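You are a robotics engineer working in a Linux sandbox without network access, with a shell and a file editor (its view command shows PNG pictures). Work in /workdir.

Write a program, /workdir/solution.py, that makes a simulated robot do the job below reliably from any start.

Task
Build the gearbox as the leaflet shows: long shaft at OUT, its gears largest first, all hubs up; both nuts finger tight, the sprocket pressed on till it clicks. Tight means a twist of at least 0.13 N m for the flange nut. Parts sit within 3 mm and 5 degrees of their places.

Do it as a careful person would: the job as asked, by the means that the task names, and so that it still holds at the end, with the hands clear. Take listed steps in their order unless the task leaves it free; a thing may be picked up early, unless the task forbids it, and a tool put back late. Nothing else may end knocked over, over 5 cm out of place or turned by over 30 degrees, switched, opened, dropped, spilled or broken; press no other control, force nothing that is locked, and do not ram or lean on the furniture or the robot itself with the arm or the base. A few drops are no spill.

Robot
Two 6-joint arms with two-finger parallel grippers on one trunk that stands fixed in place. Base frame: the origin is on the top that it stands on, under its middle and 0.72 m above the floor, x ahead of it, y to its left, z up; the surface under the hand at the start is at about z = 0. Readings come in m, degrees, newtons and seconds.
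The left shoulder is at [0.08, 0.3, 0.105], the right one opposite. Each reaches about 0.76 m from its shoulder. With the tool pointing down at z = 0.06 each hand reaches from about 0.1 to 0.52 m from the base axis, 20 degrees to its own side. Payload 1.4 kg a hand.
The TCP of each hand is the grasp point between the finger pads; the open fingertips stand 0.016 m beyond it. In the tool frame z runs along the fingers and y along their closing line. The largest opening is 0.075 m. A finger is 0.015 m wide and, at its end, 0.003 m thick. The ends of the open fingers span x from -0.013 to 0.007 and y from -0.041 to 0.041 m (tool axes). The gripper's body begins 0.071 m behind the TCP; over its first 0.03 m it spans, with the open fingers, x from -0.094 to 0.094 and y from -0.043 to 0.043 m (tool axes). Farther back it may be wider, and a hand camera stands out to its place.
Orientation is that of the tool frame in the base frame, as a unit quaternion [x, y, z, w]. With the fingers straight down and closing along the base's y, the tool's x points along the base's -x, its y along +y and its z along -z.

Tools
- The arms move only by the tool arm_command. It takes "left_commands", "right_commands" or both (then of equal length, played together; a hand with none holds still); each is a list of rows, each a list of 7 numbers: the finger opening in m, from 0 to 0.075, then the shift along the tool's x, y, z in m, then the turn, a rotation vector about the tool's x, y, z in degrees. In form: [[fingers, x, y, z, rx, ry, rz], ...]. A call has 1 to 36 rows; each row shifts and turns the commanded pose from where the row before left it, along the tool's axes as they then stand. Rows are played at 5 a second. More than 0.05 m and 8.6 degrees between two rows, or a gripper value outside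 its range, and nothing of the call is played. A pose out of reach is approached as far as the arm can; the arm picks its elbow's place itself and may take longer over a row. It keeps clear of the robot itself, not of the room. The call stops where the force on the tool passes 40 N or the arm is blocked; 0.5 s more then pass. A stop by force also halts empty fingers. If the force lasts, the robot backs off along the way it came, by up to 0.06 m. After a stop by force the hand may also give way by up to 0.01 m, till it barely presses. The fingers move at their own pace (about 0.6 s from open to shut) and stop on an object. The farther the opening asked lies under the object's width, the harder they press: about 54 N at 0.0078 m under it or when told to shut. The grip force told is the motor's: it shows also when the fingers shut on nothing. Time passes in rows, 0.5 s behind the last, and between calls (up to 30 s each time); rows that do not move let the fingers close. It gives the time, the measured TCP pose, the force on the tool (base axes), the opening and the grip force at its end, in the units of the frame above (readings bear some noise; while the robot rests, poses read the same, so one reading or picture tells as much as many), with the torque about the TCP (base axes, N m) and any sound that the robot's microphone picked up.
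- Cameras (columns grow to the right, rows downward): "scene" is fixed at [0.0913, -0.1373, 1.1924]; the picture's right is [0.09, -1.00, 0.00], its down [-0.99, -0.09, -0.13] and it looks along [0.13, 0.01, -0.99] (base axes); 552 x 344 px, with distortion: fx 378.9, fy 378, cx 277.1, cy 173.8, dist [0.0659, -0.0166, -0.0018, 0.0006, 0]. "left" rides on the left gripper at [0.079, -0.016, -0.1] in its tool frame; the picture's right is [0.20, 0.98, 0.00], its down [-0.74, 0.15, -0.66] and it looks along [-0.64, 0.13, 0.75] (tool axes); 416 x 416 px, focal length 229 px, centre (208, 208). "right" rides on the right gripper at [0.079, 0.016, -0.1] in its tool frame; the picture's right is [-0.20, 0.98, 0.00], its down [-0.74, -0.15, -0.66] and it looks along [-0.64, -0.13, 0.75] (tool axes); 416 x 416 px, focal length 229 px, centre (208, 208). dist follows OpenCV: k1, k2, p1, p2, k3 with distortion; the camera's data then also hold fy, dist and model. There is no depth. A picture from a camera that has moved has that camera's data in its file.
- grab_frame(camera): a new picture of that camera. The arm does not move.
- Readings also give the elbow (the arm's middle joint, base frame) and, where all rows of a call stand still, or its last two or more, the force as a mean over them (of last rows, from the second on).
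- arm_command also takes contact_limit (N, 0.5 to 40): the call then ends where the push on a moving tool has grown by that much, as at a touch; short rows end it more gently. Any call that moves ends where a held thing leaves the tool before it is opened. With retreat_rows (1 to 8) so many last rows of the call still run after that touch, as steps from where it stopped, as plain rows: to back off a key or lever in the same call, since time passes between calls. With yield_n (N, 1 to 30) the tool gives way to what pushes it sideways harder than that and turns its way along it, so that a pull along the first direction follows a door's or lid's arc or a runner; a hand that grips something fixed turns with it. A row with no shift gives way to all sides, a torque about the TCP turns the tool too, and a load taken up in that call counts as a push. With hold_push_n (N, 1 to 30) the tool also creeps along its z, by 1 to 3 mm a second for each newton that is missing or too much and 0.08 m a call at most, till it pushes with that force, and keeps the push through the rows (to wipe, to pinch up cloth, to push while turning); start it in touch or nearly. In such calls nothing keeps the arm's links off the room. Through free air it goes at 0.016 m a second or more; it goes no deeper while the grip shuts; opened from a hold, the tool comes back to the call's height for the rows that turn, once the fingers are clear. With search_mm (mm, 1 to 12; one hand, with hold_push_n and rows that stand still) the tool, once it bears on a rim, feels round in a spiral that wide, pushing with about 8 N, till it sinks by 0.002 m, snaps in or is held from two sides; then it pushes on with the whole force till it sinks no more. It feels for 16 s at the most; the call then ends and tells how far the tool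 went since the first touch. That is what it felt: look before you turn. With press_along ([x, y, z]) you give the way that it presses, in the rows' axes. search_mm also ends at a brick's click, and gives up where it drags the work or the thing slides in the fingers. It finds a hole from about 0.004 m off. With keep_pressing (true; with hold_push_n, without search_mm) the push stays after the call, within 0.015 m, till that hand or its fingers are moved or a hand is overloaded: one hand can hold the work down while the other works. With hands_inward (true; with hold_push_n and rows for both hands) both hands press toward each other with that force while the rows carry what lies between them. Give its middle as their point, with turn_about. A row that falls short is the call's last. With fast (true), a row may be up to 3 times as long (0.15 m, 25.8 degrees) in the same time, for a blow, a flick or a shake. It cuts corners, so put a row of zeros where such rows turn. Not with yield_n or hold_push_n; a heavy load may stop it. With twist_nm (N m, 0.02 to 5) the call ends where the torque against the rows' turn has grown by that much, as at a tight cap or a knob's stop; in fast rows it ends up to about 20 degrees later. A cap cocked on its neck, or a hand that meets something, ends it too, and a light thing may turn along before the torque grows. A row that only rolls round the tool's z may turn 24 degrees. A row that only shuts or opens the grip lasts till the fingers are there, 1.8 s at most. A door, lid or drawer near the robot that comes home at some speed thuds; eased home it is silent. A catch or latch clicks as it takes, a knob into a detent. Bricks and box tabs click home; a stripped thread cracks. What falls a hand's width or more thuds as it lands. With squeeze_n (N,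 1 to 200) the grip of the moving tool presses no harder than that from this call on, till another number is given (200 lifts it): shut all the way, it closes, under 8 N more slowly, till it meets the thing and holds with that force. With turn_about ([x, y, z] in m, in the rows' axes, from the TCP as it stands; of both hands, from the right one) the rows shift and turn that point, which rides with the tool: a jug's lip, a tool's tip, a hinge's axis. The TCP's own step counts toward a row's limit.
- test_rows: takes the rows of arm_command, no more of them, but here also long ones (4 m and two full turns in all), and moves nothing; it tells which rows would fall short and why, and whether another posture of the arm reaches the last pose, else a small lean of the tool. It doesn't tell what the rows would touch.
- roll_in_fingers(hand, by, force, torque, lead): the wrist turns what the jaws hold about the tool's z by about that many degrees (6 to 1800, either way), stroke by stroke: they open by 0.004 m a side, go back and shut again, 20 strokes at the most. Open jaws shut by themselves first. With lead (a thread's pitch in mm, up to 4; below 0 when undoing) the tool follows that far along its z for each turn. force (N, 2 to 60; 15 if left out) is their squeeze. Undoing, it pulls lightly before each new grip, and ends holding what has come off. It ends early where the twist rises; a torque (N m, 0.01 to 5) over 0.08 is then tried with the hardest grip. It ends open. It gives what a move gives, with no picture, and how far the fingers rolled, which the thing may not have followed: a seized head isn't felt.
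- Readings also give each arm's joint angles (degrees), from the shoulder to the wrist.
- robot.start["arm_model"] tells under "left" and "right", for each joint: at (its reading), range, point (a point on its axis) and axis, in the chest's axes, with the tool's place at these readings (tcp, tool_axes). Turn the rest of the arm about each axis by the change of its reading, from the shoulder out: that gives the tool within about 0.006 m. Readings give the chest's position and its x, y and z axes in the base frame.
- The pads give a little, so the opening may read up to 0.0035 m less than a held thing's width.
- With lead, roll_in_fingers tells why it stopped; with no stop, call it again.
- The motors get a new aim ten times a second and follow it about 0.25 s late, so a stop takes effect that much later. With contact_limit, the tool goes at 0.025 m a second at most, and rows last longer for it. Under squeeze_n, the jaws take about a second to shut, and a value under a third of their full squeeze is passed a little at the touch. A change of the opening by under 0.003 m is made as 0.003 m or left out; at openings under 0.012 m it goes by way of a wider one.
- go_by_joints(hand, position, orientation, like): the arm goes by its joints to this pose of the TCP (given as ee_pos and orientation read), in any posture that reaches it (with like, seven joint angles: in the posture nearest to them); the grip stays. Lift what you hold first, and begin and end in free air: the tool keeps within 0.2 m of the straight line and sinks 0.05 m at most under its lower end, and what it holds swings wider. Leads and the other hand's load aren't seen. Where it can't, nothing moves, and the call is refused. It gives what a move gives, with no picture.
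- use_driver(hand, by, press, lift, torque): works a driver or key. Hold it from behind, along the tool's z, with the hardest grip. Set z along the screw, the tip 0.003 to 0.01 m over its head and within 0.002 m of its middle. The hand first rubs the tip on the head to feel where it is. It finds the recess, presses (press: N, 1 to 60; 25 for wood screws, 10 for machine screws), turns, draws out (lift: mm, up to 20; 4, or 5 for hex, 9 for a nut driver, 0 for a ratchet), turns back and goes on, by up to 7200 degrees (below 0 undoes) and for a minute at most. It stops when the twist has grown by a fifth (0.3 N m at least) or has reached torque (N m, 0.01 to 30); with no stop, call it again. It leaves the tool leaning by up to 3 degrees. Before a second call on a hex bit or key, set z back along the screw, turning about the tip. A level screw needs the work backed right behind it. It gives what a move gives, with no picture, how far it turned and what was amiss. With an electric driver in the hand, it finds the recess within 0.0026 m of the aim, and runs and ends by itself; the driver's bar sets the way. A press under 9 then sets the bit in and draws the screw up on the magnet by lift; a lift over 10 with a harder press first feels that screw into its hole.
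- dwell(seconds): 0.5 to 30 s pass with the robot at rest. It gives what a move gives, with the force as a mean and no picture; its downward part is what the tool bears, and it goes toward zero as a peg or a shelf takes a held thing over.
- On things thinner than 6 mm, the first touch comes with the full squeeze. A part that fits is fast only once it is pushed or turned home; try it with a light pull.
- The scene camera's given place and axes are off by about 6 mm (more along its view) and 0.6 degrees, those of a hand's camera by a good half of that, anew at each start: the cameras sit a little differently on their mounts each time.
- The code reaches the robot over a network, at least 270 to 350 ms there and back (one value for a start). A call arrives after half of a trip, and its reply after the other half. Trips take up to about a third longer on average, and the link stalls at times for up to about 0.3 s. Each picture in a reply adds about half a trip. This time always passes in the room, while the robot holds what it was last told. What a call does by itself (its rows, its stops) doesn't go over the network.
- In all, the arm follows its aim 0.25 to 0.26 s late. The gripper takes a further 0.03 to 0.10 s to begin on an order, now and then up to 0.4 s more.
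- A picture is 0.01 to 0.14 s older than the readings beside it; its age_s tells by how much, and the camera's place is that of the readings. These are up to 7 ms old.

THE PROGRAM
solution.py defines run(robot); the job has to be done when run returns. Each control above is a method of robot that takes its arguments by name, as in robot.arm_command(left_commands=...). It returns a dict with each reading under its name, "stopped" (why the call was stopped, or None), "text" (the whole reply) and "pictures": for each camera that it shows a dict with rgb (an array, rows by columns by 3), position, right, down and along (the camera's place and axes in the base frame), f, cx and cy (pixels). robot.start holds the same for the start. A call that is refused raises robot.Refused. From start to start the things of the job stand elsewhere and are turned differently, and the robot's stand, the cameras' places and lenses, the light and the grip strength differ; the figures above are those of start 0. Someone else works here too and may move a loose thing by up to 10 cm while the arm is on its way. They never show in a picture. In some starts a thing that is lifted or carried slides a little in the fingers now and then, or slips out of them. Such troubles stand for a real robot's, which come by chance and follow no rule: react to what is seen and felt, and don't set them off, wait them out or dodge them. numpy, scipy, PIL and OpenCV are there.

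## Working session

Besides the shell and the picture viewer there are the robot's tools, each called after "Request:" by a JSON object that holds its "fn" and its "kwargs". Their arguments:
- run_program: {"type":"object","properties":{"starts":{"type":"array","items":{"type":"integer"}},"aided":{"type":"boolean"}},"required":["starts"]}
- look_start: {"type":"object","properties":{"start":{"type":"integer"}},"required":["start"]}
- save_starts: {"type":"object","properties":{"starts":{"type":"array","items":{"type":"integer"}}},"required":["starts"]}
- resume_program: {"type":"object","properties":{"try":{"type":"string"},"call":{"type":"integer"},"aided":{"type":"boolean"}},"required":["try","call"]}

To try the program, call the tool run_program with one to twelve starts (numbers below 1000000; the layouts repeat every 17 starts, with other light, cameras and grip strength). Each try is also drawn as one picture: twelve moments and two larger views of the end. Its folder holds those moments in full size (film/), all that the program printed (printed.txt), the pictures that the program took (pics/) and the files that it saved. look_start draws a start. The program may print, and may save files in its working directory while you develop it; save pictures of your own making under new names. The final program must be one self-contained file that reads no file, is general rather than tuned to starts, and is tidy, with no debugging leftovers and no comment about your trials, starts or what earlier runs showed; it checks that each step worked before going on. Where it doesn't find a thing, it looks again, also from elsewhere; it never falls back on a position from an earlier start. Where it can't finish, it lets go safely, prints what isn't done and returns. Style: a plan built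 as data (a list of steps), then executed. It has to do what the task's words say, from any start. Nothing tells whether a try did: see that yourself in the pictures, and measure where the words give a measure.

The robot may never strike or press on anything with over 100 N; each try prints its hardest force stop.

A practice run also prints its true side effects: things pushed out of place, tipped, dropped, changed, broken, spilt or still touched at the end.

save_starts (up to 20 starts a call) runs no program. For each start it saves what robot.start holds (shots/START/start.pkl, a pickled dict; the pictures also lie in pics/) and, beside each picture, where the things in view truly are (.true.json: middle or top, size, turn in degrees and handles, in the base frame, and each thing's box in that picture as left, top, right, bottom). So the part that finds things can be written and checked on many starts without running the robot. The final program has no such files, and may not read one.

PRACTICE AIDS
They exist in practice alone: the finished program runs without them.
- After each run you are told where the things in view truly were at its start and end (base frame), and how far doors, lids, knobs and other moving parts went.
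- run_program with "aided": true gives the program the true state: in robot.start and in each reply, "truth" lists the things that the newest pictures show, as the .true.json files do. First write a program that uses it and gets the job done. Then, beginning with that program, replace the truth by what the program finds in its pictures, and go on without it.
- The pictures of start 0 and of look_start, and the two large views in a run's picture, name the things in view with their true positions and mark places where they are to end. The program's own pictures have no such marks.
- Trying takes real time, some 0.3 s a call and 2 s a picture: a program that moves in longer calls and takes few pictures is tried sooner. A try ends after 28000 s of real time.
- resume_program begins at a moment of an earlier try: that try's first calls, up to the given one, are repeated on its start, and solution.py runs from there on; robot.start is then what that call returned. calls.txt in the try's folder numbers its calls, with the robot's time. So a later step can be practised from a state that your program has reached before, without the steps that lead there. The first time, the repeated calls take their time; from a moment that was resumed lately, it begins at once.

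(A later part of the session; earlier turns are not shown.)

```bash
cd /workdir && wc -l src/*.py && cat src/a_geometry.py src/b_shapes.py
```

```text
   183 src/a_geometry.py
   305 src/b_shapes.py
   367 src/c_vision.py
   161 src/d_belief.py
   139 src/e_arm.py
   192 src/f_room.py
   273 src/g_search.py
   316 src/h_handling.py
   317 src/i_assembly.py
   106 src/j_plan.py
  2359 total
"""Builds the gearbox of the leaflet with a two-armed robot.

The arms' readings are degrees off, so every picture of a hand camera is matched
against outline models of the fingers, the housing and the parts. One Kalman
filter learns from these matches where the things are and how each arm errs, and
all moves are planned in the true frame that results. The job itself is the
list PLAN at the end of the file.
"""
import copy
import itertools
from dataclasses import dataclass, replace
from typing import Callable

import cv2
import numpy as np
from scipy.spatial.transform import Rotation

MM = 1e-3
DEG = np.pi / 180
SIDES = ("left", "right")
X, Y, Z = np.eye(3)
DOWN = np.diag([-1.0, 1.0, -1.0])


class Trouble(Exception):
    """A step did not work as it should."""


# ------------------------------------------------------------------ geometry

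def turn(vector):
    """Rotation matrix of a rotation vector."""
    return cv2.Rodrigues(np.asarray(vector, float))[0]


def turn_vector(matrix):
    return Rotation.from_matrix(matrix).as_rotvec()


def frame(axes=np.eye(3), origin=(0, 0, 0)):
    pose = np.eye(4)
    pose[:3, :3], pose[:3, 3] = axes, origin
    return pose


def inverse(pose):
    return frame(pose[:3, :3].T, -pose[:3, :3].T @ pose[:3, 3])


def carry(pose, points):
    return np.asarray(points) @ pose[:3, :3].T + pose[:3, 3]


def shifted(pose, shift):
    return frame(pose[:3, :3], pose[:3, 3] + shift)


def twisted(pose, twist):
    """The pose turned about its own origin and shifted, both in its parent's axes."""
    return frame(turn(twist[:3]) @ pose[:3, :3], pose[:3, 3] + twist[3:])


def twist_between(first, second):
    return np.r_[turn_vector(second[:3, :3] @ first[:3, :3].T), second[:3, 3] - first[:3, 3]]


def between(first, second, count):
    """Evenly spaced poses after the first, up to the second."""
    twist = twist_between(first, second)
    return [twisted(first, twist * step / count) for step in range(1, count + 1)]


def upright(position, yaw=0.0):
    return frame(turn(yaw * Z), position)


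def tool_axes(yaw, tilt):
    """Fingers down, then tilted about their level closing line toward the heading yaw."""
    return turn(yaw * Z) @ turn(-tilt * Y) @ DOWN


def heading(vector):
    return np.arctan2(vector[1], vector[0])


def level(yaw):
    return np.array([np.cos(yaw), np.sin(yaw), 0.0])


def wrap(angle, period=2 * np.pi):
    return (angle + period / 2) % period - period / 2


def length(vectors):
    return np.linalg.norm(vectors, axis=-1)


def lean_of(pose):
    return np.arccos(np.clip(pose[2, 2], -1, 1))


def lever(offset):
    """Takes a twist about one point to the twist about the point that far from it."""
    matrix = np.eye(6)
    matrix[3:, :3] = np.cross(np.eye(3), offset).T
    return matrix


def both_parts(axes):
    return np.kron(np.eye(2), axes)


class Linkage:
    """Kinematics of one arm; its joints are swing, shoulder, elbow, pitch, lean and roll."""

    MOVING = [0, 1, 3, 4, 5, 6]
    AXES = np.array([Z, Y, Y, Y, X, Z])
    SQUARE = np.array([0, 0, 90, 90, 90, 0]) * DEG
    MASSES = np.array([1.4, 1.0, 0.4, 0.4, 0.9])
    STIFFNESS = np.array([80, 80, 68, 17, 17, 17])

    def __init__(self, start, side):
        model = start["arm_model"][side]
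        points, axes, at, ranges = (np.array(model[key], float)[self.MOVING] for key in ("point", "axis", "at", "range"))
        moved, spots, self.signs = frame(origin=start["chest position"]), [], np.ones(6)
        for joint in range(6):
            spots.append(carry(moved, points[joint]))
            self.signs[joint] = np.sign(moved[:3, :3] @ axes[joint] @ self.AXES[joint])
            spin = turn(axes[joint] / length(axes[joint]) * (self.SQUARE[joint] - at[joint] * DEG))
            moved = moved @ frame(spin, points[joint] - spin @ points[joint])
        base, shoulder, elbow, pitch, lean, roll = spots
        wrist = np.array([roll[0], base[1], lean[2]])
        self.base = np.array([base[0], base[1], shoulder[2]])
        chain = [self.base, shoulder, elbow, pitch, wrist, wrist, carry(moved, model["tcp"])]
        self.links = np.diff(chain, axis=0) * [1, 0, 1]
        self.limits = np.sort((ranges * DEG - self.SQUARE[:, None]) * self.signs[:, None])
        self.straight = -np.arctan2(self.links[2, 0], self.links[2, 2])

    def from_reading(self, degrees):
        return (np.array(degrees)[self.MOVING] * DEG - self.SQUARE) * self.signs

    def forward(self, joints):
        """The tool's pose, the joints' places followed by the TCP, and the joints' axes."""
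        axes, spots, hinges = np.eye(3), [self.base], []
        for angle, axis, link in zip(joints, self.AXES, self.links):
            hinges.append(axes @ axis)
            axes = axes @ turn(angle * axis)
            spots.append(spots[-1] + axes @ link)
        return frame(axes @ DOWN, spots[-1]), np.array(spots), np.array(hinges)

    def solve(self, pose):
        """The joints for a pose, with the arm stretched toward it if it is too far."""
        axes = pose[:3, :3] @ DOWN
        wrist = pose[:3, 3] - axes @ self.links[5] - self.base
        swing = heading(wrist)
        rest = turn(-swing * Z) @ axes
        slope = np.arctan2(rest[0, 2], rest[2, 2])
        out, _, up = np.array([length(wrist[:2]), 0, wrist[2]]) - self.links[0] - turn(slope * Y) @ self.links[3]
        upper, fore, span = length(self.links[1]), length(self.links[2]), np.hypot(out, up)
        bend = np.arccos(np.clip((span ** 2 - upper ** 2 - fore ** 2) / (2 * upper * fore), -1, 1))
        shoulder = np.arctan2(out, up) - np.arctan2(fore * np.sin(bend), upper + fore * np.cos(bend))
        elbow = bend + self.straight
        return np.array([swing, shoulder, elbow, slope - shoulder - elbow,
                         -np.arcsin(np.clip(rest[1, 2], -1, 1)), np.arctan2(rest[1, 0], rest[1, 1])])

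    def slack(self, joints):
        """The least angle left to a joint's end or to the stretched arm."""
        ends = np.minimum(joints - self.limits[:, 0], self.limits[:, 1] - joints)
        return min(ends.min(), (joints[2] - self.straight - 8 * DEG) / 3)

    def pushing(self, pose, force):
        """Where to aim the soft joints so that the tool stays at a pose and pushes with that force."""
        joints = self.solve(pose)
        _, spots, hinges = self.forward(joints)
        return self.forward(joints + np.cross(hinges, spots[6] - spots[:6]) @ force / self.STIFFNESS)[0]

    def loads(self, spots, hinges):
        """The torque of the arm's own weight about each joint."""
        middles = np.array([(spots[1] + spots[2]) / 2, (spots[2] + spots[3]) / 2, spots[3], spots[4],
                            spots[5] - hinges[5] * 0.075 + 0.15 * (spots[6] - spots[5] + hinges[5] * 0.166)])
        arms = np.cross(middles[None] - spots[:6, None], -9.81 * Z * self.MASSES[:, None])
        borne = np.arange(1, 6)[None] >= np.arange(6)[:, None]
        return np.einsum("jmk,jm,jk->j", arms, borne, hinges)


# -------------------------------------------------------------------- shapes
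# Shapes are given in mm, with the origin in the middle of the thing's foot. An edge
# point is a row: place, tangent, outward normal, and the contrast. That is inside minus
# outside in brightness, red over green and blue over yellow; then a bright line; then
# a step in brightness of either sign.

LIGHT, RED, BLUE, RIDGE, STEP = np.eye(5)
DARK, STEEL, BRASS, BRONZE = -LIGHT, 1.5 * BLUE, -0.7 * BLUE, 0.3 * RED - 0.5 * BLUE
METAL = STEEL + STEP / 2
TINTS = {"red": 0.6 * RED, "yellow": 0.2 * LIGHT - 0.5 * BLUE, "blue": 0.6 * BLUE - 0.2 * RED, "green": -0.7 * RED}
HUES = {"red": (0.96, -0.39), "yellow": (0.1, -1.05), "blue": (-0.46, 0.96), "green": (-0.7, 0.0),
        "steel": (-0.04, 0.16), "brass": (0.13, -0.6), "wood": (0.2, -0.25)}

SEAT_Y, SEAT_TOP, SEAT_FLOOR = 25, 24.8, 16.5
POST_Y, POST_TOP, STUD_TOP = 88, 110, 137.5
BEARING_TALL, GEAR_TALL, TEETH_TALL, HUB = 11, 19, 11, 13.1
SHAFT_PIN, COLLAR_TOP, SHAFT_RADIUS = 14, 16.5, 7.5
BRIDGE_TALL, NUT_TALL, FLANGE_TALL, NUT_FLAT = 12, 12, 2, 7.5
SPROCKET_TALL, SPROCKET_DISC, SPROCKET_HUB, SPROCKET_TEETH = 15, 4.5, 13.4, 13
RACK_Y, RACK_FOOT, RACK_TOP, RACK_HALF = 28, 6, 19, (20, 50)
LEAFLET_HALF, LEAFLET_TALL, LEAFLET_LEAN = 210, 265, 27 * DEG
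BENCH_FRONT, BENCH_BACK, BENCH_HALF = -450, 390, 630


def edge_rows(places, tangents, normals, contrast):
    places = np.asarray(places, float) * MM
    return np.hstack([np.broadcast_to(part, (len(places), np.shape(part)[-1]))
                      for part in (places, tangents, normals, contrast)])


def circle(middle, radius, contrast, eye=None, facing=(-1, 1)):
    """A level circle; with an eye, only the arc whose normal faces it within these cosines."""
    angles = np.linspace(0, 2 * np.pi, int(np.clip(2.6 * radius, 16, 48)), endpoint=False)
    normals = np.c_[np.cos(angles), np.sin(angles), 0 * angles]
    if eye is not None:
        sight = eye - middle - radius * normals
        cosine = (normals * sight).sum(1) / length(sight)
        normals = normals[(cosine >= facing[0]) & (cosine <= facing[1])]
    return edge_rows(middle + radius * normals, np.cross(Z, normals), normals, contrast)


def line(first, second, outward, contrast, spacing=3.0):
    span = np.subtract(second, first)
    count = max(1, round(length(span) / spacing))
    return edge_rows(first + np.outer((np.arange(count) + 0.5) / count, span), span / length(span), outward, contrast)


def flanks(foot, top, radii, contrast, eye):
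    """The two side lines of an upright cone."""
    sight = (eye - foot) * [1, 1, 0]
    radius = radii[0] + (radii[1] - radii[0]) * (eye[2] - foot[2]) / (top - foot[2])
    spread = np.arccos(np.clip(radius / length(sight), -1, 1))
    normals = [level(heading(sight) + sign * spread) for sign in (1, -1)]
    return np.vstack([line(foot + radii[0] * normal, foot + (top - foot[2]) * Z + radii[1] * normal, normal, contrast)
                      for normal in normals])


def drum(foot, top, radius, contrast, eye):
    """The outline of a cylinder about the z axis."""
    rows = [flanks(foot * Z, top, (radius, radius), contrast, eye)] * int(length(eye[:2]) > radius)
    for height, end in ((foot, -1), (top, 1)):
        rows.append(circle(height * Z, radius, contrast, eye, (-1, 0) if end * (eye[2] - height) > 0 else (0, 1)))
        rows[-1][:, 8] = end
    return np.vstack(rows)


def prism(corners, foot, top, contrast, eye, spacing=3.0):
    """The outline of an upright prism whose corners run anticlockwise."""
    rows = []
    for first, second in zip(corners, np.roll(corners, -1, 0)):
        normal = np.cross(second - first, Z) / length(second - first)
        height = foot if normal @ (eye - first) > 0 else top
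        if height is not None:
            rows.append(line(first + height * Z, second + height * Z, normal, contrast, spacing))
    return np.vstack(rows) if rows else np.zeros((0, 14))


RIM = [np.array([59, 0, 29.2])] + [59 * level(angle) + [0, 45, 29.2] for angle in np.linspace(0, np.pi / 2, 5)]


def housing_edges(eye):
    rows = []
    for sign in (1, -1):
        seat, post = sign * SEAT_Y * Y, sign * POST_Y * Y
        rows += [circle(seat + SEAT_TOP * Z, 23.3, LIGHT), circle(seat + SEAT_TOP * Z, 17.8, DARK, eye, (-1, 0.05)),
                 circle(seat + SEAT_FLOOR * Z, 11.7, DARK, eye, (-1, 0.2)),
                 flanks(post + 40 * Z, POST_TOP, (14.6, 11.8), DARK, eye),
                 circle(post + POST_TOP * Z, 11.8, STEEL, eye, (-1, 0)),
                 circle(post + STUD_TOP * Z, 4.2, STEEL, eye, (-1, 0.05))]
        for end in (1, -1):
            corners = [corner * [end, sign, 1] for corner in RIM]
            rows += [line(first, second, [end, sign, 0], RIDGE) for first, second in zip(corners, corners[1:])]
            rows.append(line(seat + [28 * end, 0, 18], seat + [48 * end, 0, 18], Y, RIDGE))
            if end * eye[0] > 40:
                rows.append(circle(np.array([63.7 * end, 78.2 * sign, 16.2]), 5, DARK, eye, (-1, 0.05)))
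    return np.vstack(rows)


def rack_edges(eye):
    corners = np.array([[1, -1, 0], [1, 1, 0], [-1, 1, 0], [-1, -1, 0]]) * [*RACK_HALF, 0]
    return prism(corners, 0, RACK_TOP, 2 * BRONZE, eye)


def bearing_edges(eye):
    top = BEARING_TALL * Z
    return np.vstack([circle(top, 14.45, DARK), circle(top, 11.05, LIGHT), circle(top, 17.2, STEEL, eye, (-1, 0))])


def shaft_edges(tall):
    def edges(eye):
        return np.vstack([circle(COLLAR_TOP * Z, 12.2, STEEL + LIGHT / 2), circle((tall - 1.5) * Z, 7.1, METAL)])
    return edges


def gear_edges(colour):
    def edges(eye):
        return np.vstack([drum(TEETH_TALL, GEAR_TALL, HUB, TINTS[colour], eye), circle(GEAR_TALL * Z, 8.85, -TINTS[colour])])
    return edges


def bridge_edges(eye):
    rows = []
    for sign in (1, -1):
        bush, hole = sign * SEAT_Y * Y + BRIDGE_TALL * Z, sign * POST_Y * Y + BRIDGE_TALL * Z
        rows += [circle(bush, 11.1, BRONZE), circle(hole, 5.3, DARK),
                 line([19 * sign, -80, BRIDGE_TALL], [19 * sign, 80, BRIDGE_TALL], sign * X, STEEL + 0.3 * LIGHT, 5)]
    return np.vstack(rows)


def nut_edges(eye):
    top, normals = NUT_TALL * Z, np.array([level(angle) for angle in np.arange(6) * 60 * DEG])
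    corners = (normals + np.roll(normals, 1, 0)) * NUT_FLAT / 1.5
    facing = normals @ eye > NUT_FLAT
    rows = [circle(0.5 * Z, 10.5, BRASS, eye, (0, 1)), circle(1.5 * Z, 10.5, BRASS, eye, (-0.3, 0)), circle(top, 5, STEP)]
    for side in range(6):
        rows.append(line(corners[side] + top, corners[side - 5] + top, normals[side], STEP if facing[side] else BRASS, 1.5))
        if facing[side] and facing[side - 1]:
            rows.append(line(corners[side] + 3 * Z, corners[side] + 0.95 * top, np.cross(Z, corners[side]), STEP, 1.5))
    return np.vstack(rows)


def sprocket_edges(eye):
    rows = [circle(SPROCKET_TALL * Z, 7.4, DARK), circle(SPROCKET_TALL * Z, SPROCKET_HUB, RIDGE, eye, (0.3, 1))]
    for notch in np.arange(SPROCKET_TEETH) * 2 * np.pi / SPROCKET_TEETH:
        tooth = notch + np.pi / SPROCKET_TEETH
        normals = np.array([level(angle) for angle in np.r_[tooth + np.array([-2.5, 2.5]) * DEG, notch + np.linspace(-60, 60, 5) * DEG]])
        places = np.vstack([27.3 * normals[:2], 26.1 * level(notch) - 3.8 * normals[2:]])
        places[:, 2] = np.where(((eye - places) * normals).sum(1) > 0, 0.7, SPROCKET_DISC)
        rows.append(edge_rows(places, np.cross(Z, normals), normals, DARK))
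    return np.vstack(rows)


def fallen_edges(drums, rings=()):
    """The edges of a round part from any side. Drums are (foot, top, radius, contrast); rings lie on
    an end face and are (height, the way it faces, radius, contrast)."""
    def edges(eye):
        return np.vstack([drum(*each, eye) for each in drums] + [circle(height * Z, radius, contrast) for height, end, radius, contrast in rings
                                                                 if end * (eye[2] - height) > 0.3 * length(eye)])
    return edges


FINGER_Z = np.array([13.6, 12, 4, -4, -12, -24, -36, -46, -71])
FINGER_INNER = np.array([-0.2, -0.1, 0.3, 0.7, 1.1, 1.7, 2.3, 2.8, 4.0])
FINGER_OUTER = np.array([2.6, 3.0, 4.4, 5.9, 7.1, 11.9, 16.9, 21.0, 30.0])
FINGER_BACK = np.array([5.0, -3.6, -12.9, -20.7, -27.5, -37.9, -48.2, -56.2, -90.0])
FINGER_FRONT = 7.0


def finger_lines(width, sign):
    """A finger's front outer, front inner and back inner edge in the tool's frame."""
    front, inner, outer = 0 * FINGER_Z + FINGER_FRONT, width / 2 + FINGER_INNER, width / 2 + FINGER_OUTER
    return np.c_[front, sign * outer, FINGER_Z], np.c_[front, sign * inner, FINGER_Z], np.c_[FINGER_BACK, sign * inner, FINGER_Z]


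def finger_edges(width):
    def edges(eye):
        rows = []
        for sign in (1, -1):
            outer, front, back = finger_lines(width, sign)
            rows.append(line(outer[0], front[0], X + Z, DARK, 1.0))
            for corners, normal in ((outer[:-1], sign * Y), (back[1:-2], -sign * Y)):
                rows += [line(first, second, normal, DARK) for first, second in zip(corners, corners[1:])]
        return np.vstack(rows)
    return edges


def ring(height, radius, contrast, gap, y=0.0):
    """Marks round a level circle. Marks are edge points whose normal is as long as the edge is blunt."""
    normals = np.array([level(angle) for angle in np.arange(16) * np.pi / 8])
    return edge_rows([0, y, height] + radius * normals, np.cross(Z, normals), normals * gap * MM, contrast)


def stripe(first, second, outward, contrast, gap, spacing):
    return line(np.array(first), np.array(second), np.array(outward) * gap * MM, contrast, spacing)


def housing_marks():
    rows = []
    for sign in (1, -1):
        rows += [ring(SEAT_TOP, 20.5, 2 * RIDGE, 7, sign * SEAT_Y)]
        for end in (1, -1):
            corners = [corner * [end, sign, 1] for corner in RIM]
            for first, second in zip(corners, corners[1:]):
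                outward = np.cross(second - first, Z) / length(second - first) * end * sign
                rows += [stripe(first, second, outward, RIDGE, 5, 15), stripe(first, second, outward, DARK, 14, 15)]
    return np.vstack(rows)


def leaflet_marks():
    foot, rise = LEAFLET_HALF * Y, LEAFLET_TALL * (Z + np.tan(LEAFLET_LEAN) * X)
    return np.vstack([stripe(first, second, outward, LIGHT + STEEL / 2, 5, spacing) for first, second, outward, spacing in
                      ((-foot, foot, -X, 15), (foot, foot + rise, Y, 25), (-foot, rise - foot, -Y, 25))])


def bridge_marks():
    rows = [ring(BRIDGE_TALL, 11.1, BRONZE, 2, sign * SEAT_Y) for sign in (1, -1)]
    return np.vstack(rows + [stripe([x, -85, BRIDGE_TALL], [x, 85, BRIDGE_TALL], np.sign(x) * X, STEEL, 3, 9) for x in (19, -19)])


@dataclass(frozen=True)
class Shape:
    """How a kind of thing looks and what room it takes.

    solids are upright cylinders (x, y, radius, foot, top); period is the turn that leaves it the same;
    paint is a circle (height, radius) and the hue there, against that of the bench; fallen gives its edges when it is not upright.
    """
    edges: Callable
    solids: tuple = ()
    period: float = 0.0
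    marks: np.ndarray = None
    paint: tuple = ()
    teeth: int = 0
    fallen: Callable = None

    @property
    def rims(self):
        """Points on its surface."""
        return MM * np.array([[x + radius * np.cos(angle), y + radius * np.sin(angle), z] for x, y, radius, foot, top in self.solids
                              for z in np.linspace(foot, top, 2 + int((top - foot) / 15))
                              for angle in np.linspace(0, 2 * np.pi, int(4 + radius / 1.5), endpoint=False)])

    @property
    def lying(self):
        return replace(self, edges=self.fallen or self.edges)

    def rows(self, eye):
        """The edge points that show from an eye in its own frame."""
        rows = self.edges(eye / MM)
        return rows[~hidden_by(rows[:, :3], eye, np.reshape(self.solids, (-1, 5)) * MM)]

    def middle(self, pose):
        return carry(pose, self.tall / 2 * Z)

    @property
    def tall(self):
        return max(solid[4] for solid in self.solids) * MM


def shaft_shape(tall):
    """Its marks and paint are those of a shaft that stands in the rack."""
    return Shape(shaft_edges(tall), ((0, 0, SHAFT_RADIUS, 0, tall - 1.5), (0, 0, 12, SHAFT_PIN, COLLAR_TOP)), 0.0,
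                 ring(RACK_FOOT + COLLAR_TOP, 12, STEEL - RED, 2.5), (RACK_TOP, 17, HUES["wood"]),
                 fallen=fallen_edges([(0, tall, SHAFT_RADIUS, METAL), (SHAFT_PIN, COLLAR_TOP, 12.2, METAL)]))


def gear_shape(colour, teeth):
    marks = [ring(GEAR_TALL, HUB, TINTS[colour], 2), ring(GEAR_TALL, 8.85, -TINTS[colour], 2), ring(8, 1.25 * teeth + 1, STEEL + DARK / 2, 4)]
    return Shape(gear_edges(colour), ((0, 0, 1.25 * (teeth + 2), 0, TEETH_TALL), (0, 0, HUB, TEETH_TALL, GEAR_TALL)), 0.0,
                 np.vstack(marks), (GEAR_TALL - 1.5, 11, HUES[colour]), teeth,
                 fallen_edges([(0, TEETH_TALL, 1.25 * teeth + 1, METAL + DARK / 2), (TEETH_TALL, GEAR_TALL, HUB, TINTS[colour])],
                              [(GEAR_TALL, 1, 8.85, -TINTS[colour]), (0, -1, 7.7, STEP)]))


TEETH = {"small red gear": 14, "large red gear": 26, "small yellow gear": 16, "large yellow gear": 24,
         "small blue gear": 17, "large blue gear": 23, "small green gear": 15, "large green gear": 25}
POSTS = tuple(solid for y in (POST_Y, -POST_Y)
              for solid in ((0, y, 14.5, 0, 60), (0, y, 12.5, 60, POST_TOP), (0, y, 5, POST_TOP, STUD_TOP)))
WALL = tuple((x * end, y * sign, 5, 0, 28.5) for first, second in zip(RIM, RIM[1:]) for end in (1, -1) for sign in (1, -1)
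             for x, y in line(first, second, X, RIDGE, 11)[:, :2] / MM)
FLOOR = tuple((0, y, 56, 0, 14) for y in (-45, 0, 45)) + tuple((x, y, 11, 0, 14) for x in (-64, 64) for y in (-78, 78))
BEARING_MARKS = np.vstack([ring(BEARING_TALL, 12.75, -RIDGE, 3), ring(8, 18, STEEL, 3)])
NUT_MARKS = np.vstack([ring(5, 9.5, 0.7 * BRASS, 3), ring(NUT_TALL, 5, DARK, 2)])
SPROCKET_MARKS = np.vstack([ring(3, 25, DARK / 2, 4), ring(3, 25, STEEL, 4), ring(SPROCKET_TALL, 7.4, DARK, 2)])
FALLEN_BEARING = fallen_edges([(0, BEARING_TALL, 17.3, METAL)], [(height, end, radius, contrast) for height, end in ((0, -1), (BEARING_TALL, 1))
                                                                 for radius, contrast in ((14.45, DARK), (11.05, LIGHT))])
FALLEN_NUT = fallen_edges([(0, FLANGE_TALL, 10.5, BRASS), (FLANGE_TALL, NUT_TALL, 8.1, BRASS)], [(0, -1, 5, STEP), (NUT_TALL, 1, 5, STEP)])
FALLEN_SPROCKET = fallen_edges([(0.5, SPROCKET_DISC, 25.5, METAL + DARK / 2), (SPROCKET_DISC, SPROCKET_TALL, SPROCKET_HUB, METAL)],
                               [(0, -1, 7.4, STEP), (SPROCKET_TALL, 1, 7.4, DARK)])
SHAPES = {
    "housing": Shape(housing_edges, POSTS + WALL + FLOOR, np.pi, housing_marks()),
    "leaflet": Shape(None, (), 2 * np.pi, leaflet_marks()),
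    "rack": Shape(rack_edges, tuple((0, y, 20, 0, RACK_TOP) for y in range(-36, 37, 18)), np.pi),
    "bearing": Shape(bearing_edges, ((0, 0, 17.5, 0, BEARING_TALL),), 0.0, BEARING_MARKS, (BEARING_TALL, 9.3, HUES["steel"]), fallen=FALLEN_BEARING),
    "long shaft": shaft_shape(128),
    "short shaft": shaft_shape(106),
    "bridge": Shape(bridge_edges, tuple((0, y, 19, 0, BRIDGE_TALL) for y in range(-85, 86, 17)), np.pi,
                    bridge_marks(), (BRIDGE_TALL, 8, HUES["steel"])),
    "nut": Shape(nut_edges, ((0, 0, 10.5, 0, FLANGE_TALL), (0, 0, NUT_FLAT, FLANGE_TALL, NUT_TALL)), 60 * DEG,
                 NUT_MARKS, (6, 7, HUES["brass"]), fallen=FALLEN_NUT),
    "sprocket": Shape(sprocket_edges, ((0, 0, 27, 0.5, SPROCKET_DISC), (0, 0, SPROCKET_HUB, SPROCKET_DISC, SPROCKET_TALL)),
                      2 * np.pi / SPROCKET_TEETH, SPROCKET_MARKS, (SPROCKET_TALL, 11, HUES["steel"]), fallen=FALLEN_SPROCKET),
    **{name: gear_shape(name.split()[1], teeth) for name, teeth in TEETH.items()},
}
```

```bash
cd /workdir && cat src/h_handling.py src/j_plan.py
```

```text
# ------------------------------------------------------------------ handling

@dataclass(frozen=True)
class Grip:
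    """The fingertips' height over a part's foot, its width there, and the turn between its pairs of flats.

    sway scales how far pictures may change the held part's lean; on a small part they hardly show it.
    """
    tip: float
    width: float
    period: float = 0.0
    sway: float = 1.0

    def doubt(self, sigmas):
        return sigmas * [self.sway, self.sway, 1, 1, 1, 1]

    def fits(self, width):
        return -4.5 * MM < width - self.width < 1.5 * MM


GRIPS = {"bearing": Grip(7 * MM, 35 * MM), "long shaft": Grip(60 * MM, 15 * MM), "short shaft": Grip(40 * MM, 15 * MM),
         "bridge": Grip(2 * MM, 38 * MM, np.pi), "nut": Grip(5 * MM, 15 * MM, 60 * DEG, 0.25), "sprocket": Grip(6.5 * MM, 27 * MM),
         **{name: Grip(12 * MM, 26 * MM) for name in TEETH}}
TILTS = np.r_[0:46:5, -6:-31:-6] * DEG
ALL_ROUND = np.arange(0, 360, 15) * DEG
SPARE = 16 * MM
ATTITUDES = list(itertools.product(np.arange(-24, 25, 12) * DEG, np.arange(-28, 69, 4) * DEG, np.array([0, 90, -90]) * DEG, (0, 3 * MM, 6 * MM)))
DIP, SLIDE_FORCE = 3 * MM, 2.0
FRESH_GRIP = np.array([0.7 * DEG, 1.5 * DEG, 0.7 * DEG, MM, 0.4 * MM, MM])


def grasp_pose(kind, foot, yaw, tilt):
    """The tool's pose on an upright part with its foot there."""
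    axes = tool_axes(yaw, tilt)
    return frame(axes, foot + (GRIPS[kind].tip + TIP_BEYOND * np.cos(tilt) + TIP_HALF * abs(np.sin(tilt))) * Z - axes @ PINCH)


def poke_pose(arm, point, attitude):
    """The tool's pose with the shut fingertips at a point; an attitude is a turn, tilt and roll, and how far they stop short."""
    yaw, tilt, roll, short = attitude
    outward = heading(point - arm.foot)
    axes = tool_axes(outward + yaw, tilt) @ turn(roll * Z)
    return frame(axes, point - short * level(outward) - axes @ FINGERTIP)


def tilt_cost(tilt):
    return 1.5 * tilt + 5 * max(tilt - 25 * DEG, 0) if tilt >= 0 else 0.5 - 3 * tilt


def yaw_of(tool):
    return heading(tool[:3, 1]) - np.pi / 2


def tilt_in_hand(thing):
    """The tool's tilt that has the held thing upright."""
    return np.arctan2(-thing.local[0, 2], -thing.local[2, 2])


@dataclass(frozen=True)
class Grasp:
    cost: float
    arm: Arm
    yaw: float
    tilt: float


@dataclass(frozen=True)
class Berth:
    """Where a part is taken or left: its foot, the straight way up from there, and the tool's possible headings."""
    foot: np.ndarray
    rise: float
    yaws: np.ndarray
    spare: float = SPARE
    sunk: float = 0.0
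    tilts: tuple = (-np.pi, np.pi)


class Handler(Scout):
    """Picks parts up, puts them down, and slides them within reach."""

    def __init__(self, robot):
        super().__init__(robot)
        self.failures = []

    def misgiving(self, arm, point, yaw):
        """A cost for coming at a point the way that has failed there."""
        return sum(3 * np.exp(-(wrap(yaw - way) / (30 * DEG)) ** 2) for who, where, way in self.failures
                   if who is arm and length(where - point) < 0.02)

    def berth_of(self, thing):
        period = GRIPS[thing.kind].period
        across = heading(thing.pose[:3, 0]) + np.pi / 2
        yaws = across + np.arange(0, 2 * np.pi - 0.01, period) if period else ALL_ROUND
        return Berth(thing.position, 0.025, yaws)

    def best_grasp(self, arm, thing, berth, tilt):
        """The best heading of the tool at a berth, or None."""
        if not berth.tilts[0] <= tilt <= berth.tilts[1]:
            return None
        hull, solids = hull_balls(arm.side, GRIPS[thing.kind].width + berth.spare), self.solids(thing)
        outward, best = heading(berth.foot - arm.linkage.base), None
        for yaw in sorted(berth.yaws, key=lambda yaw: abs(wrap(yaw - outward))):
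            pose = grasp_pose(thing.kind, berth.foot, yaw, tilt)
            cost = 0.6 * abs(wrap(yaw - outward)) + tilt_cost(tilt) + self.misgiving(arm, berth.foot, yaw)
            slack = min(arm.slack(pose), arm.slack(shifted(pose, berth.rise * Z)))
            if slack < 2 * DEG or best and cost > best.cost:
                continue
            column = self.column(arm, shifted(pose, berth.rise * Z), 0.16)
            if column is None:
                continue
            gap = self.clearance(arm, pose, hull, solids) + berth.sunk
            if gap > 0.002:
                gap = min(gap, *(self.clearance(arm, above, hull, solids) for above in column[::2]))
            cost += max(0.018 - gap, 0) ** 2 / 0.008 ** 2 + max(6 * DEG - slack, 0) / (4 * DEG)
            if gap > 0.002 and (not best or cost < best.cost):
                best = Grasp(cost, arm, yaw, tilt)
        return best

    def best_pair(self, arm, thing, source, target):
        """The cheapest grasp at one berth and its counterpart at the other, or None."""
        pairs = []
        for tilt in TILTS:
            leave = self.best_grasp(arm, thing, target, tilt)
            take = leave and self.best_grasp(arm, thing, source, tilt)
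            if take:
                pairs.append((take, leave))
        return min(pairs, key=lambda pair: pair[0].cost + pair[1].cost, default=None)

    def pick(self, thing, grasp):
        arm, grip = grasp.arm, GRIPS[thing.kind]
        offset = grasp.yaw - heading(thing.pose[:3, 0])

        def goal(height=0.0):
            yaw = heading(thing.pose[:3, 0]) + offset if grip.period else grasp.yaw
            return shifted(grasp_pose(thing.kind, thing.position, yaw, grasp.tilt), height * Z)

        self.park(self.other(arm))
        self.failures.append((arm, thing.position, grasp.yaw))
        arm.opening = grip.width + SPARE
        clear = thing.shape.tall - grip.tip
        self.travel(arm, arm.lifted(goal(), goal(clear + 0.055)[2, 3]))
        self.belief.loosen(thing.slot, ON_TABLE * [0, 0, 1, 1, 1, 0])
        self.confirm(arm, thing)
        arm.settle(arm.lifted(goal(), goal(clear + 0.008)[2, 3]), 1.5 * MM, 2)
        self.confirm(arm, thing, hidden=True)
        arm.settle(goal(), 1.2 * MM, 5)
        self.close_on(arm, thing)
        self.failures.pop()

    def confirm(self, arm, thing, hidden=False):
        """Makes sure that a part is still there, and notes where neighbours have got to."""
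        there = self.look(arm, thing)[0]
        there = hidden if there is None else there
        thing.known = there
        if not there or any(self.seen.get(part) is False and not part.parent for part in self.parts):
            self.discover(arm)
        if not there:
            raise Trouble(f"the {thing.kind} is not where it was")

    def close_on(self, arm, thing):
        grip = GRIPS[thing.kind]
        arm.set_opening(0)
        if not grip.fits(arm.width):
            raise Trouble(f"the fingers did not close on the {thing.kind} as they should")
        yaw, own = yaw_of(arm.pose), heading(thing.pose[:3, 0])
        own -= wrap(own + np.pi / 2 - yaw, grip.period) if grip.period else 0
        pinch = carry(arm.pose, PINCH)
        foot = thing.position - level(yaw + np.pi / 2) * ((thing.position - pinch) @ level(yaw + np.pi / 2))
        thing.put(arm, inverse(arm.pose) @ upright(foot, own), grip.doubt(FRESH_GRIP))
        arm.held = thing

    def holding(self, arm, foot, yaw):
        """The tool's pose that has the held part upright with its foot there."""
        thing = arm.held
        pose = upright(foot) @ inverse(thing.local)
        return upright(foot, yaw - yaw_of(pose)) @ inverse(thing.local)

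    def let_go(self, arm, parent, local, sigmas, spare=SPARE):
        thing, arm.held = arm.held, None
        arm.set_opening(GRIPS[thing.kind].width + spare)
        thing.put(parent, local, sigmas)

    def free_spots(self, thing, arms):
        """Places on the table that these arms reach and that leave the most room round the thing."""
        own = thing.solids()
        balls, solids = np.c_[own[:, :2] - thing.position[:2], np.full(len(own), 0.005), own[:, 2]], self.solids(thing)
        spots = []
        for spot in itertools.product(np.arange(0.14, 0.48, 0.02), np.arange(-0.5, 0.51, 0.02), [0.0]):
            reaches = [length((spot - arm.linkage.base)[:2]) for arm in arms]
            if min(reaches) > NEAREST and max(reaches) < 0.48 and self.leaflet_gaps(balls[:, :3] + spot).min() > 0.11:
                room = gaps(balls + [*spot, 0], solids)
                if room > 0.012:
                    spots.append((0.2 * max(max(reaches), 0.36) + max(0.24 - min(reaches), 0) - room + 0.02 * length(spot - thing.position), spot))
        roomy = [spot for _, spot in sorted(spots)]
        return spaced(roomy, 10) + spaced(sorted(roomy, key=lambda spot: length(spot - arms[-1].foot)), 6)

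    def fetch(self, thing, arm, target):
        """Gets the thing into this arm's hand, by way of the table if it can't take it as the target needs."""
        grasp = arm.held and self.best_grasp(arm, thing, target, tilt_in_hand(thing))
        if grasp:
            return grasp
        self.set_aside(arm)
        for _ in range(6):
            source = self.berth_of(thing)
            direct = self.best_pair(arm, thing, source, target)
            cost, detour = total(direct) - 2.0, None
            for giver in self.arms if cost > 1.0 and "shaft" not in thing.kind else ():
                if all(self.best_grasp(giver, thing, source, tilt) is None for tilt in TILTS):
                    continue
                for spot in self.free_spots(thing, [arm, giver]):
                    stage = Berth(spot, 0.025, source.yaws)
                    onward = self.best_pair(arm, thing, stage, target)
                    there = total(onward) < cost and self.best_pair(giver, thing, source, stage)
                    if there and total(onward) + total(there) / 2 < cost:
                        cost, detour = total(onward) + total(there) / 2, (spot, *there)
                        if total(onward) < 3.0:
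                            break
            if detour:
                spot, take, leave = detour
                self.pick(thing, take)
                self.put_down(take.arm, spot, leave.yaw)
            elif direct:
                self.pick(thing, direct[0])
                return direct[1]
            elif "shaft" in thing.kind or not self.slide(thing):
                break
        raise Trouble(f"found no way to take the {thing.kind}")

    def slide_ends(self, arm, thing):
        """Where straight and free slides could end, the best place to take the thing from first."""
        own, solids, yaws, ends = thing.solids(), self.solids(thing), self.berth_of(thing).yaws, []
        for angle in heading(arm.foot - thing.position) + np.arange(0, 360, 18) * DEG:
            for count in range(1, 11):
                shift = 0.02 * count * level(angle)
                balls, end = np.c_[own[:, :2] + shift[:2], np.full(len(own), 0.005), own[:, 2]], thing.position + shift
                if gaps(balls, solids) < 0.008 or (self.leaflet_gaps(balls[:, :3]) - balls[:, 3]).min() < 0.01:
                    break
                if count % 2 == 0:
                    grasps = (self.best_grasp(arm, thing, Berth(end, 0.025, yaws), tilt) for tilt in TILTS[2:10:2])
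                    cost = min((grasp.cost for grasp in grasps if grasp), default=10 + 40 * length(end - arm.foot))
                    ends.append((cost + 10 * length(shift), end))
        return [end for _, end in sorted(ends, key=lambda entry: entry[0])]

    def slide_attitude(self, arm, thing, end):
        """The most upright attitude of the shut fingers that leaves room all the way, or None."""
        hull, solids = hull_balls(arm.side, 0), self.solids(thing)
        points = np.linspace(thing.position, end, 2 + int(length(end - thing.position) / 0.02)) + (thing.shape.tall - DIP) * Z
        for attitude in sorted(ATTITUDES, key=lambda way: abs(way[1] - 15 * DEG) + abs(way[0]) + way[3] / MM * 5 * DEG + self.misgiving(arm, thing.position, way[2])):
            poses = [poke_pose(arm, point, attitude) for point in points]
            if all(arm.slack(pose) > 0.5 * DEG and self.clearance(arm, pose, hull, solids) > 0.005 for pose in poses):
                columns = [self.column(arm, pose, 0.16) for pose in (poses[0], poses[-1])]
                if all(columns) and all(self.clearance(arm, pose, hull, solids) > 0.005 for column in columns for pose in column):
                    return attitude
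        return None

    def slide(self, thing):
        """Draws a part that can't be gripped nearer, with the fingertips in its bore; tells whether there was a way."""
        arm = min(self.arms, key=lambda arm: length(arm.foot - thing.position))
        ways = ((end, self.slide_attitude(arm, thing, end)) for end in self.slide_ends(arm, thing)[:25])
        end, attitude = next((way for way in ways if way[1]), (None, None))
        if not attitude:
            return False

        def over(foot, height):
            pose = poke_pose(arm, foot + (thing.shape.tall - DIP) * Z, attitude)
            return arm.lifted(pose, pose[2, 3] + height) if height else pose

        self.park(self.other(arm))
        self.failures.append((arm, thing.position, attitude[2]))
        arm.opening = 0.0
        self.travel(arm, over(thing.position, 0.06))
        self.belief.loosen(thing.slot, ON_TABLE * [0, 0, 1, 1, 1, 0])
        for height in (0.025, 0.012):
            self.confirm(arm, thing, hidden=height < 0.02)
            arm.settle(over(thing.position, height), 2 * MM, 3)
        self.confirm(arm, thing, hidden=True)
        track = np.linspace(thing.position, end, 2 + int(length(end - thing.position) / 0.006))
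        poses = [arm.linkage.pushing(over(foot, 0), -SLIDE_FORCE * Z) for foot in track]
        arm.follow([over(track[0], 0), poses[0]], 4 * MM, 2)
        arm.follow(poses + [over(end, 0), over(end, 0.015), over(end, 0.06)], 0.01)
        thing.put(None, upright(end, heading(thing.pose[:3, 0])), sigmas_of(0.3, 5, 8, 0.3))
        self.confirm(arm, thing)
        return True

    def put_down(self, arm, spot, yaw):
        thing = arm.held
        self.travel(arm, self.holding(arm, spot + 0.02 * Z, yaw))
        self.look(arm, thing)
        arm.follow([self.holding(arm, spot + height * Z, yaw) for height in (0.008, 0.003, 0, -0.002, -0.003)])
        self.let_go(arm, None, upright(thing.position * [1, 1, 0], heading(thing.pose[:3, 0])), ON_TABLE + [0, 0, 3 * DEG, 0, 0, 0])
        arm.follow([shifted(arm.pose, 0.025 * Z)])

    def set_aside(self, arm):
        """Puts what the hand holds, if anything, on a free spot of the bench."""
        thing = arm.held
        for spot in self.free_spots(thing, [arm]) if thing else ():
            grasp = self.best_grasp(arm, thing, Berth(spot, 0.025, ALL_ROUND), tilt_in_hand(thing))
            if grasp:
                return self.put_down(arm, spot, grasp.yaw)
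        if thing:
            raise Trouble(f"found no place to put the {thing.kind} down")


def spaced(spots, count):
    """The first few spots that lie well apart."""
    chosen = []
    for spot in map(np.array, spots):
        if len(chosen) < count and all(length(spot - other) > 0.035 for other in chosen):
            chosen.append(spot)
    return chosen


def total(pair):
    return pair[0].cost + pair[1].cost if pair else np.inf


# ---------------------------------------------------------------------- plan

@dataclass(frozen=True)
class Step:
    """A part, the place of its foot in the housing (mm), how it is fitted, and how that is checked and finished."""
    kind: str
    y: float
    z: float
    fit: Callable
    finish: Callable

    def __str__(self):
        return self.kind + {0: "", 1: " on the IN side", -1: " on the OUT side"}[np.sign(self.y)]


GEAR_PAIRS = [("small red gear", "large red gear"), ("small yellow gear", "large yellow gear"),
              ("large blue gear", "small blue gear"), ("large green gear", "small green gear")]
PLAN = [
    Step("bearing", OUT, SEAT_FLOOR, Builder.fit_bearing, Builder.level_bearing),
    Step("bearing", IN, SEAT_FLOOR, Builder.fit_bearing, Builder.level_bearing),
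    Step("short shaft", IN, SHAFT_FOOT, Builder.fit_shaft, Builder.check_shaft),
    Step("long shaft", OUT, SHAFT_FOOT, Builder.fit_shaft, Builder.check_shaft),
    *(Step(kind, y, GEAR_FOOT + tier * GEAR_TALL, Builder.fit_gear, Builder.mesh_gear)
      for tier, pair in enumerate(GEAR_PAIRS) for kind, y in zip(pair, (IN, OUT))),
    Step("bridge", 0, POST_TOP, Builder.fit_bridge, Builder.level_bridge),
    Step("nut", POST_Y, NUT_FOOT, Builder.fit_nut, Builder.tighten_nut),
    Step("nut", -POST_Y, NUT_FOOT, Builder.fit_nut, Builder.tighten_nut),
    Step("sprocket", OUT, SPROCKET_FOOT, Builder.fit_sprocket, Builder.click_sprocket),
]


class Job(Builder):
    """Goes through the plan, and tries a step again where it fails."""

    ATTEMPTS = 8

    def __init__(self, robot):
        super().__init__(robot)
        self.fitted = []

    def choose(self, kind):
        """The part of a kind that is under way or else nearest; looks for one if none is known."""
        parts = [part for part in self.parts if part.kind == kind and part not in self.fitted]
        lost = [part for part in parts if not part.known]
        if len(lost) == len(parts):
            part = max(lost, key=lambda part: part.position.any())
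            self.search([part], part.position if part.position.any() else None)
            part.known = part.known or part.parent is self.housing
        parts = [part for part in parts if part.known]
        if not parts:
            raise Trouble(f"found no {kind}")
        return min(parts, key=lambda part: (not part.parent, length(part.position - self.arm.foot)))

    def draw_back(self):
        """Notes a part that has left the fingers, and lifts the hands clear."""
        for arm in self.arms:
            arm.play(arm.still(2))
            part = arm.held
            if part and not GRIPS[part.kind].fits(arm.width):
                part.put(None, upright(part.position * [1, 1, 0]), ON_TABLE)
                arm.held, part.known = None, False
            if not arm.held:
                arm.set_opening(max(arm.opening, min(arm.width + CLOSE_FIT, OPEN)))
            arm.play(arm.rows((self.column(arm, arm.pose, 0.17) or [])[1:], 0.015))

    def carry_out(self, step):
        for attempt in range(self.ATTEMPTS):
            try:
                if attempt:
                    self.draw_back()
                for arm in self.arms:
                    if arm.held and "shaft" not in arm.held.kind:
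                        self.set_aside(arm)
                part = self.choose(step.kind)
                if part.parent is not self.housing:
                    step.fit(self, part, step.y, step.z)
                step.finish(self, part, step.y, step.z)
                return self.fitted.append(part)
            except Trouble as trouble:
                print(f"{step}: {trouble}")
        raise Trouble(f"gave up on the {step}")

    def clear_away(self):
        """Puts down what is still held and takes the hands away from the work."""
        self.draw_back()
        for arm in self.rests:
            try:
                self.set_aside(arm)
                self.park(arm)
            except Trouble as trouble:
                print(trouble)


def run(robot):
    job = Job(robot)
    try:
        job.survey()
        for step in PLAN:
            job.carry_out(step)
    except (Trouble, robot.Refused) as trouble:
        print(trouble)
    job.clear_away()
    left = PLAN[len(job.fitted):]
    print("Not done: " + ", ".join(map(str, left)) if left else "The gearbox is built.")
```

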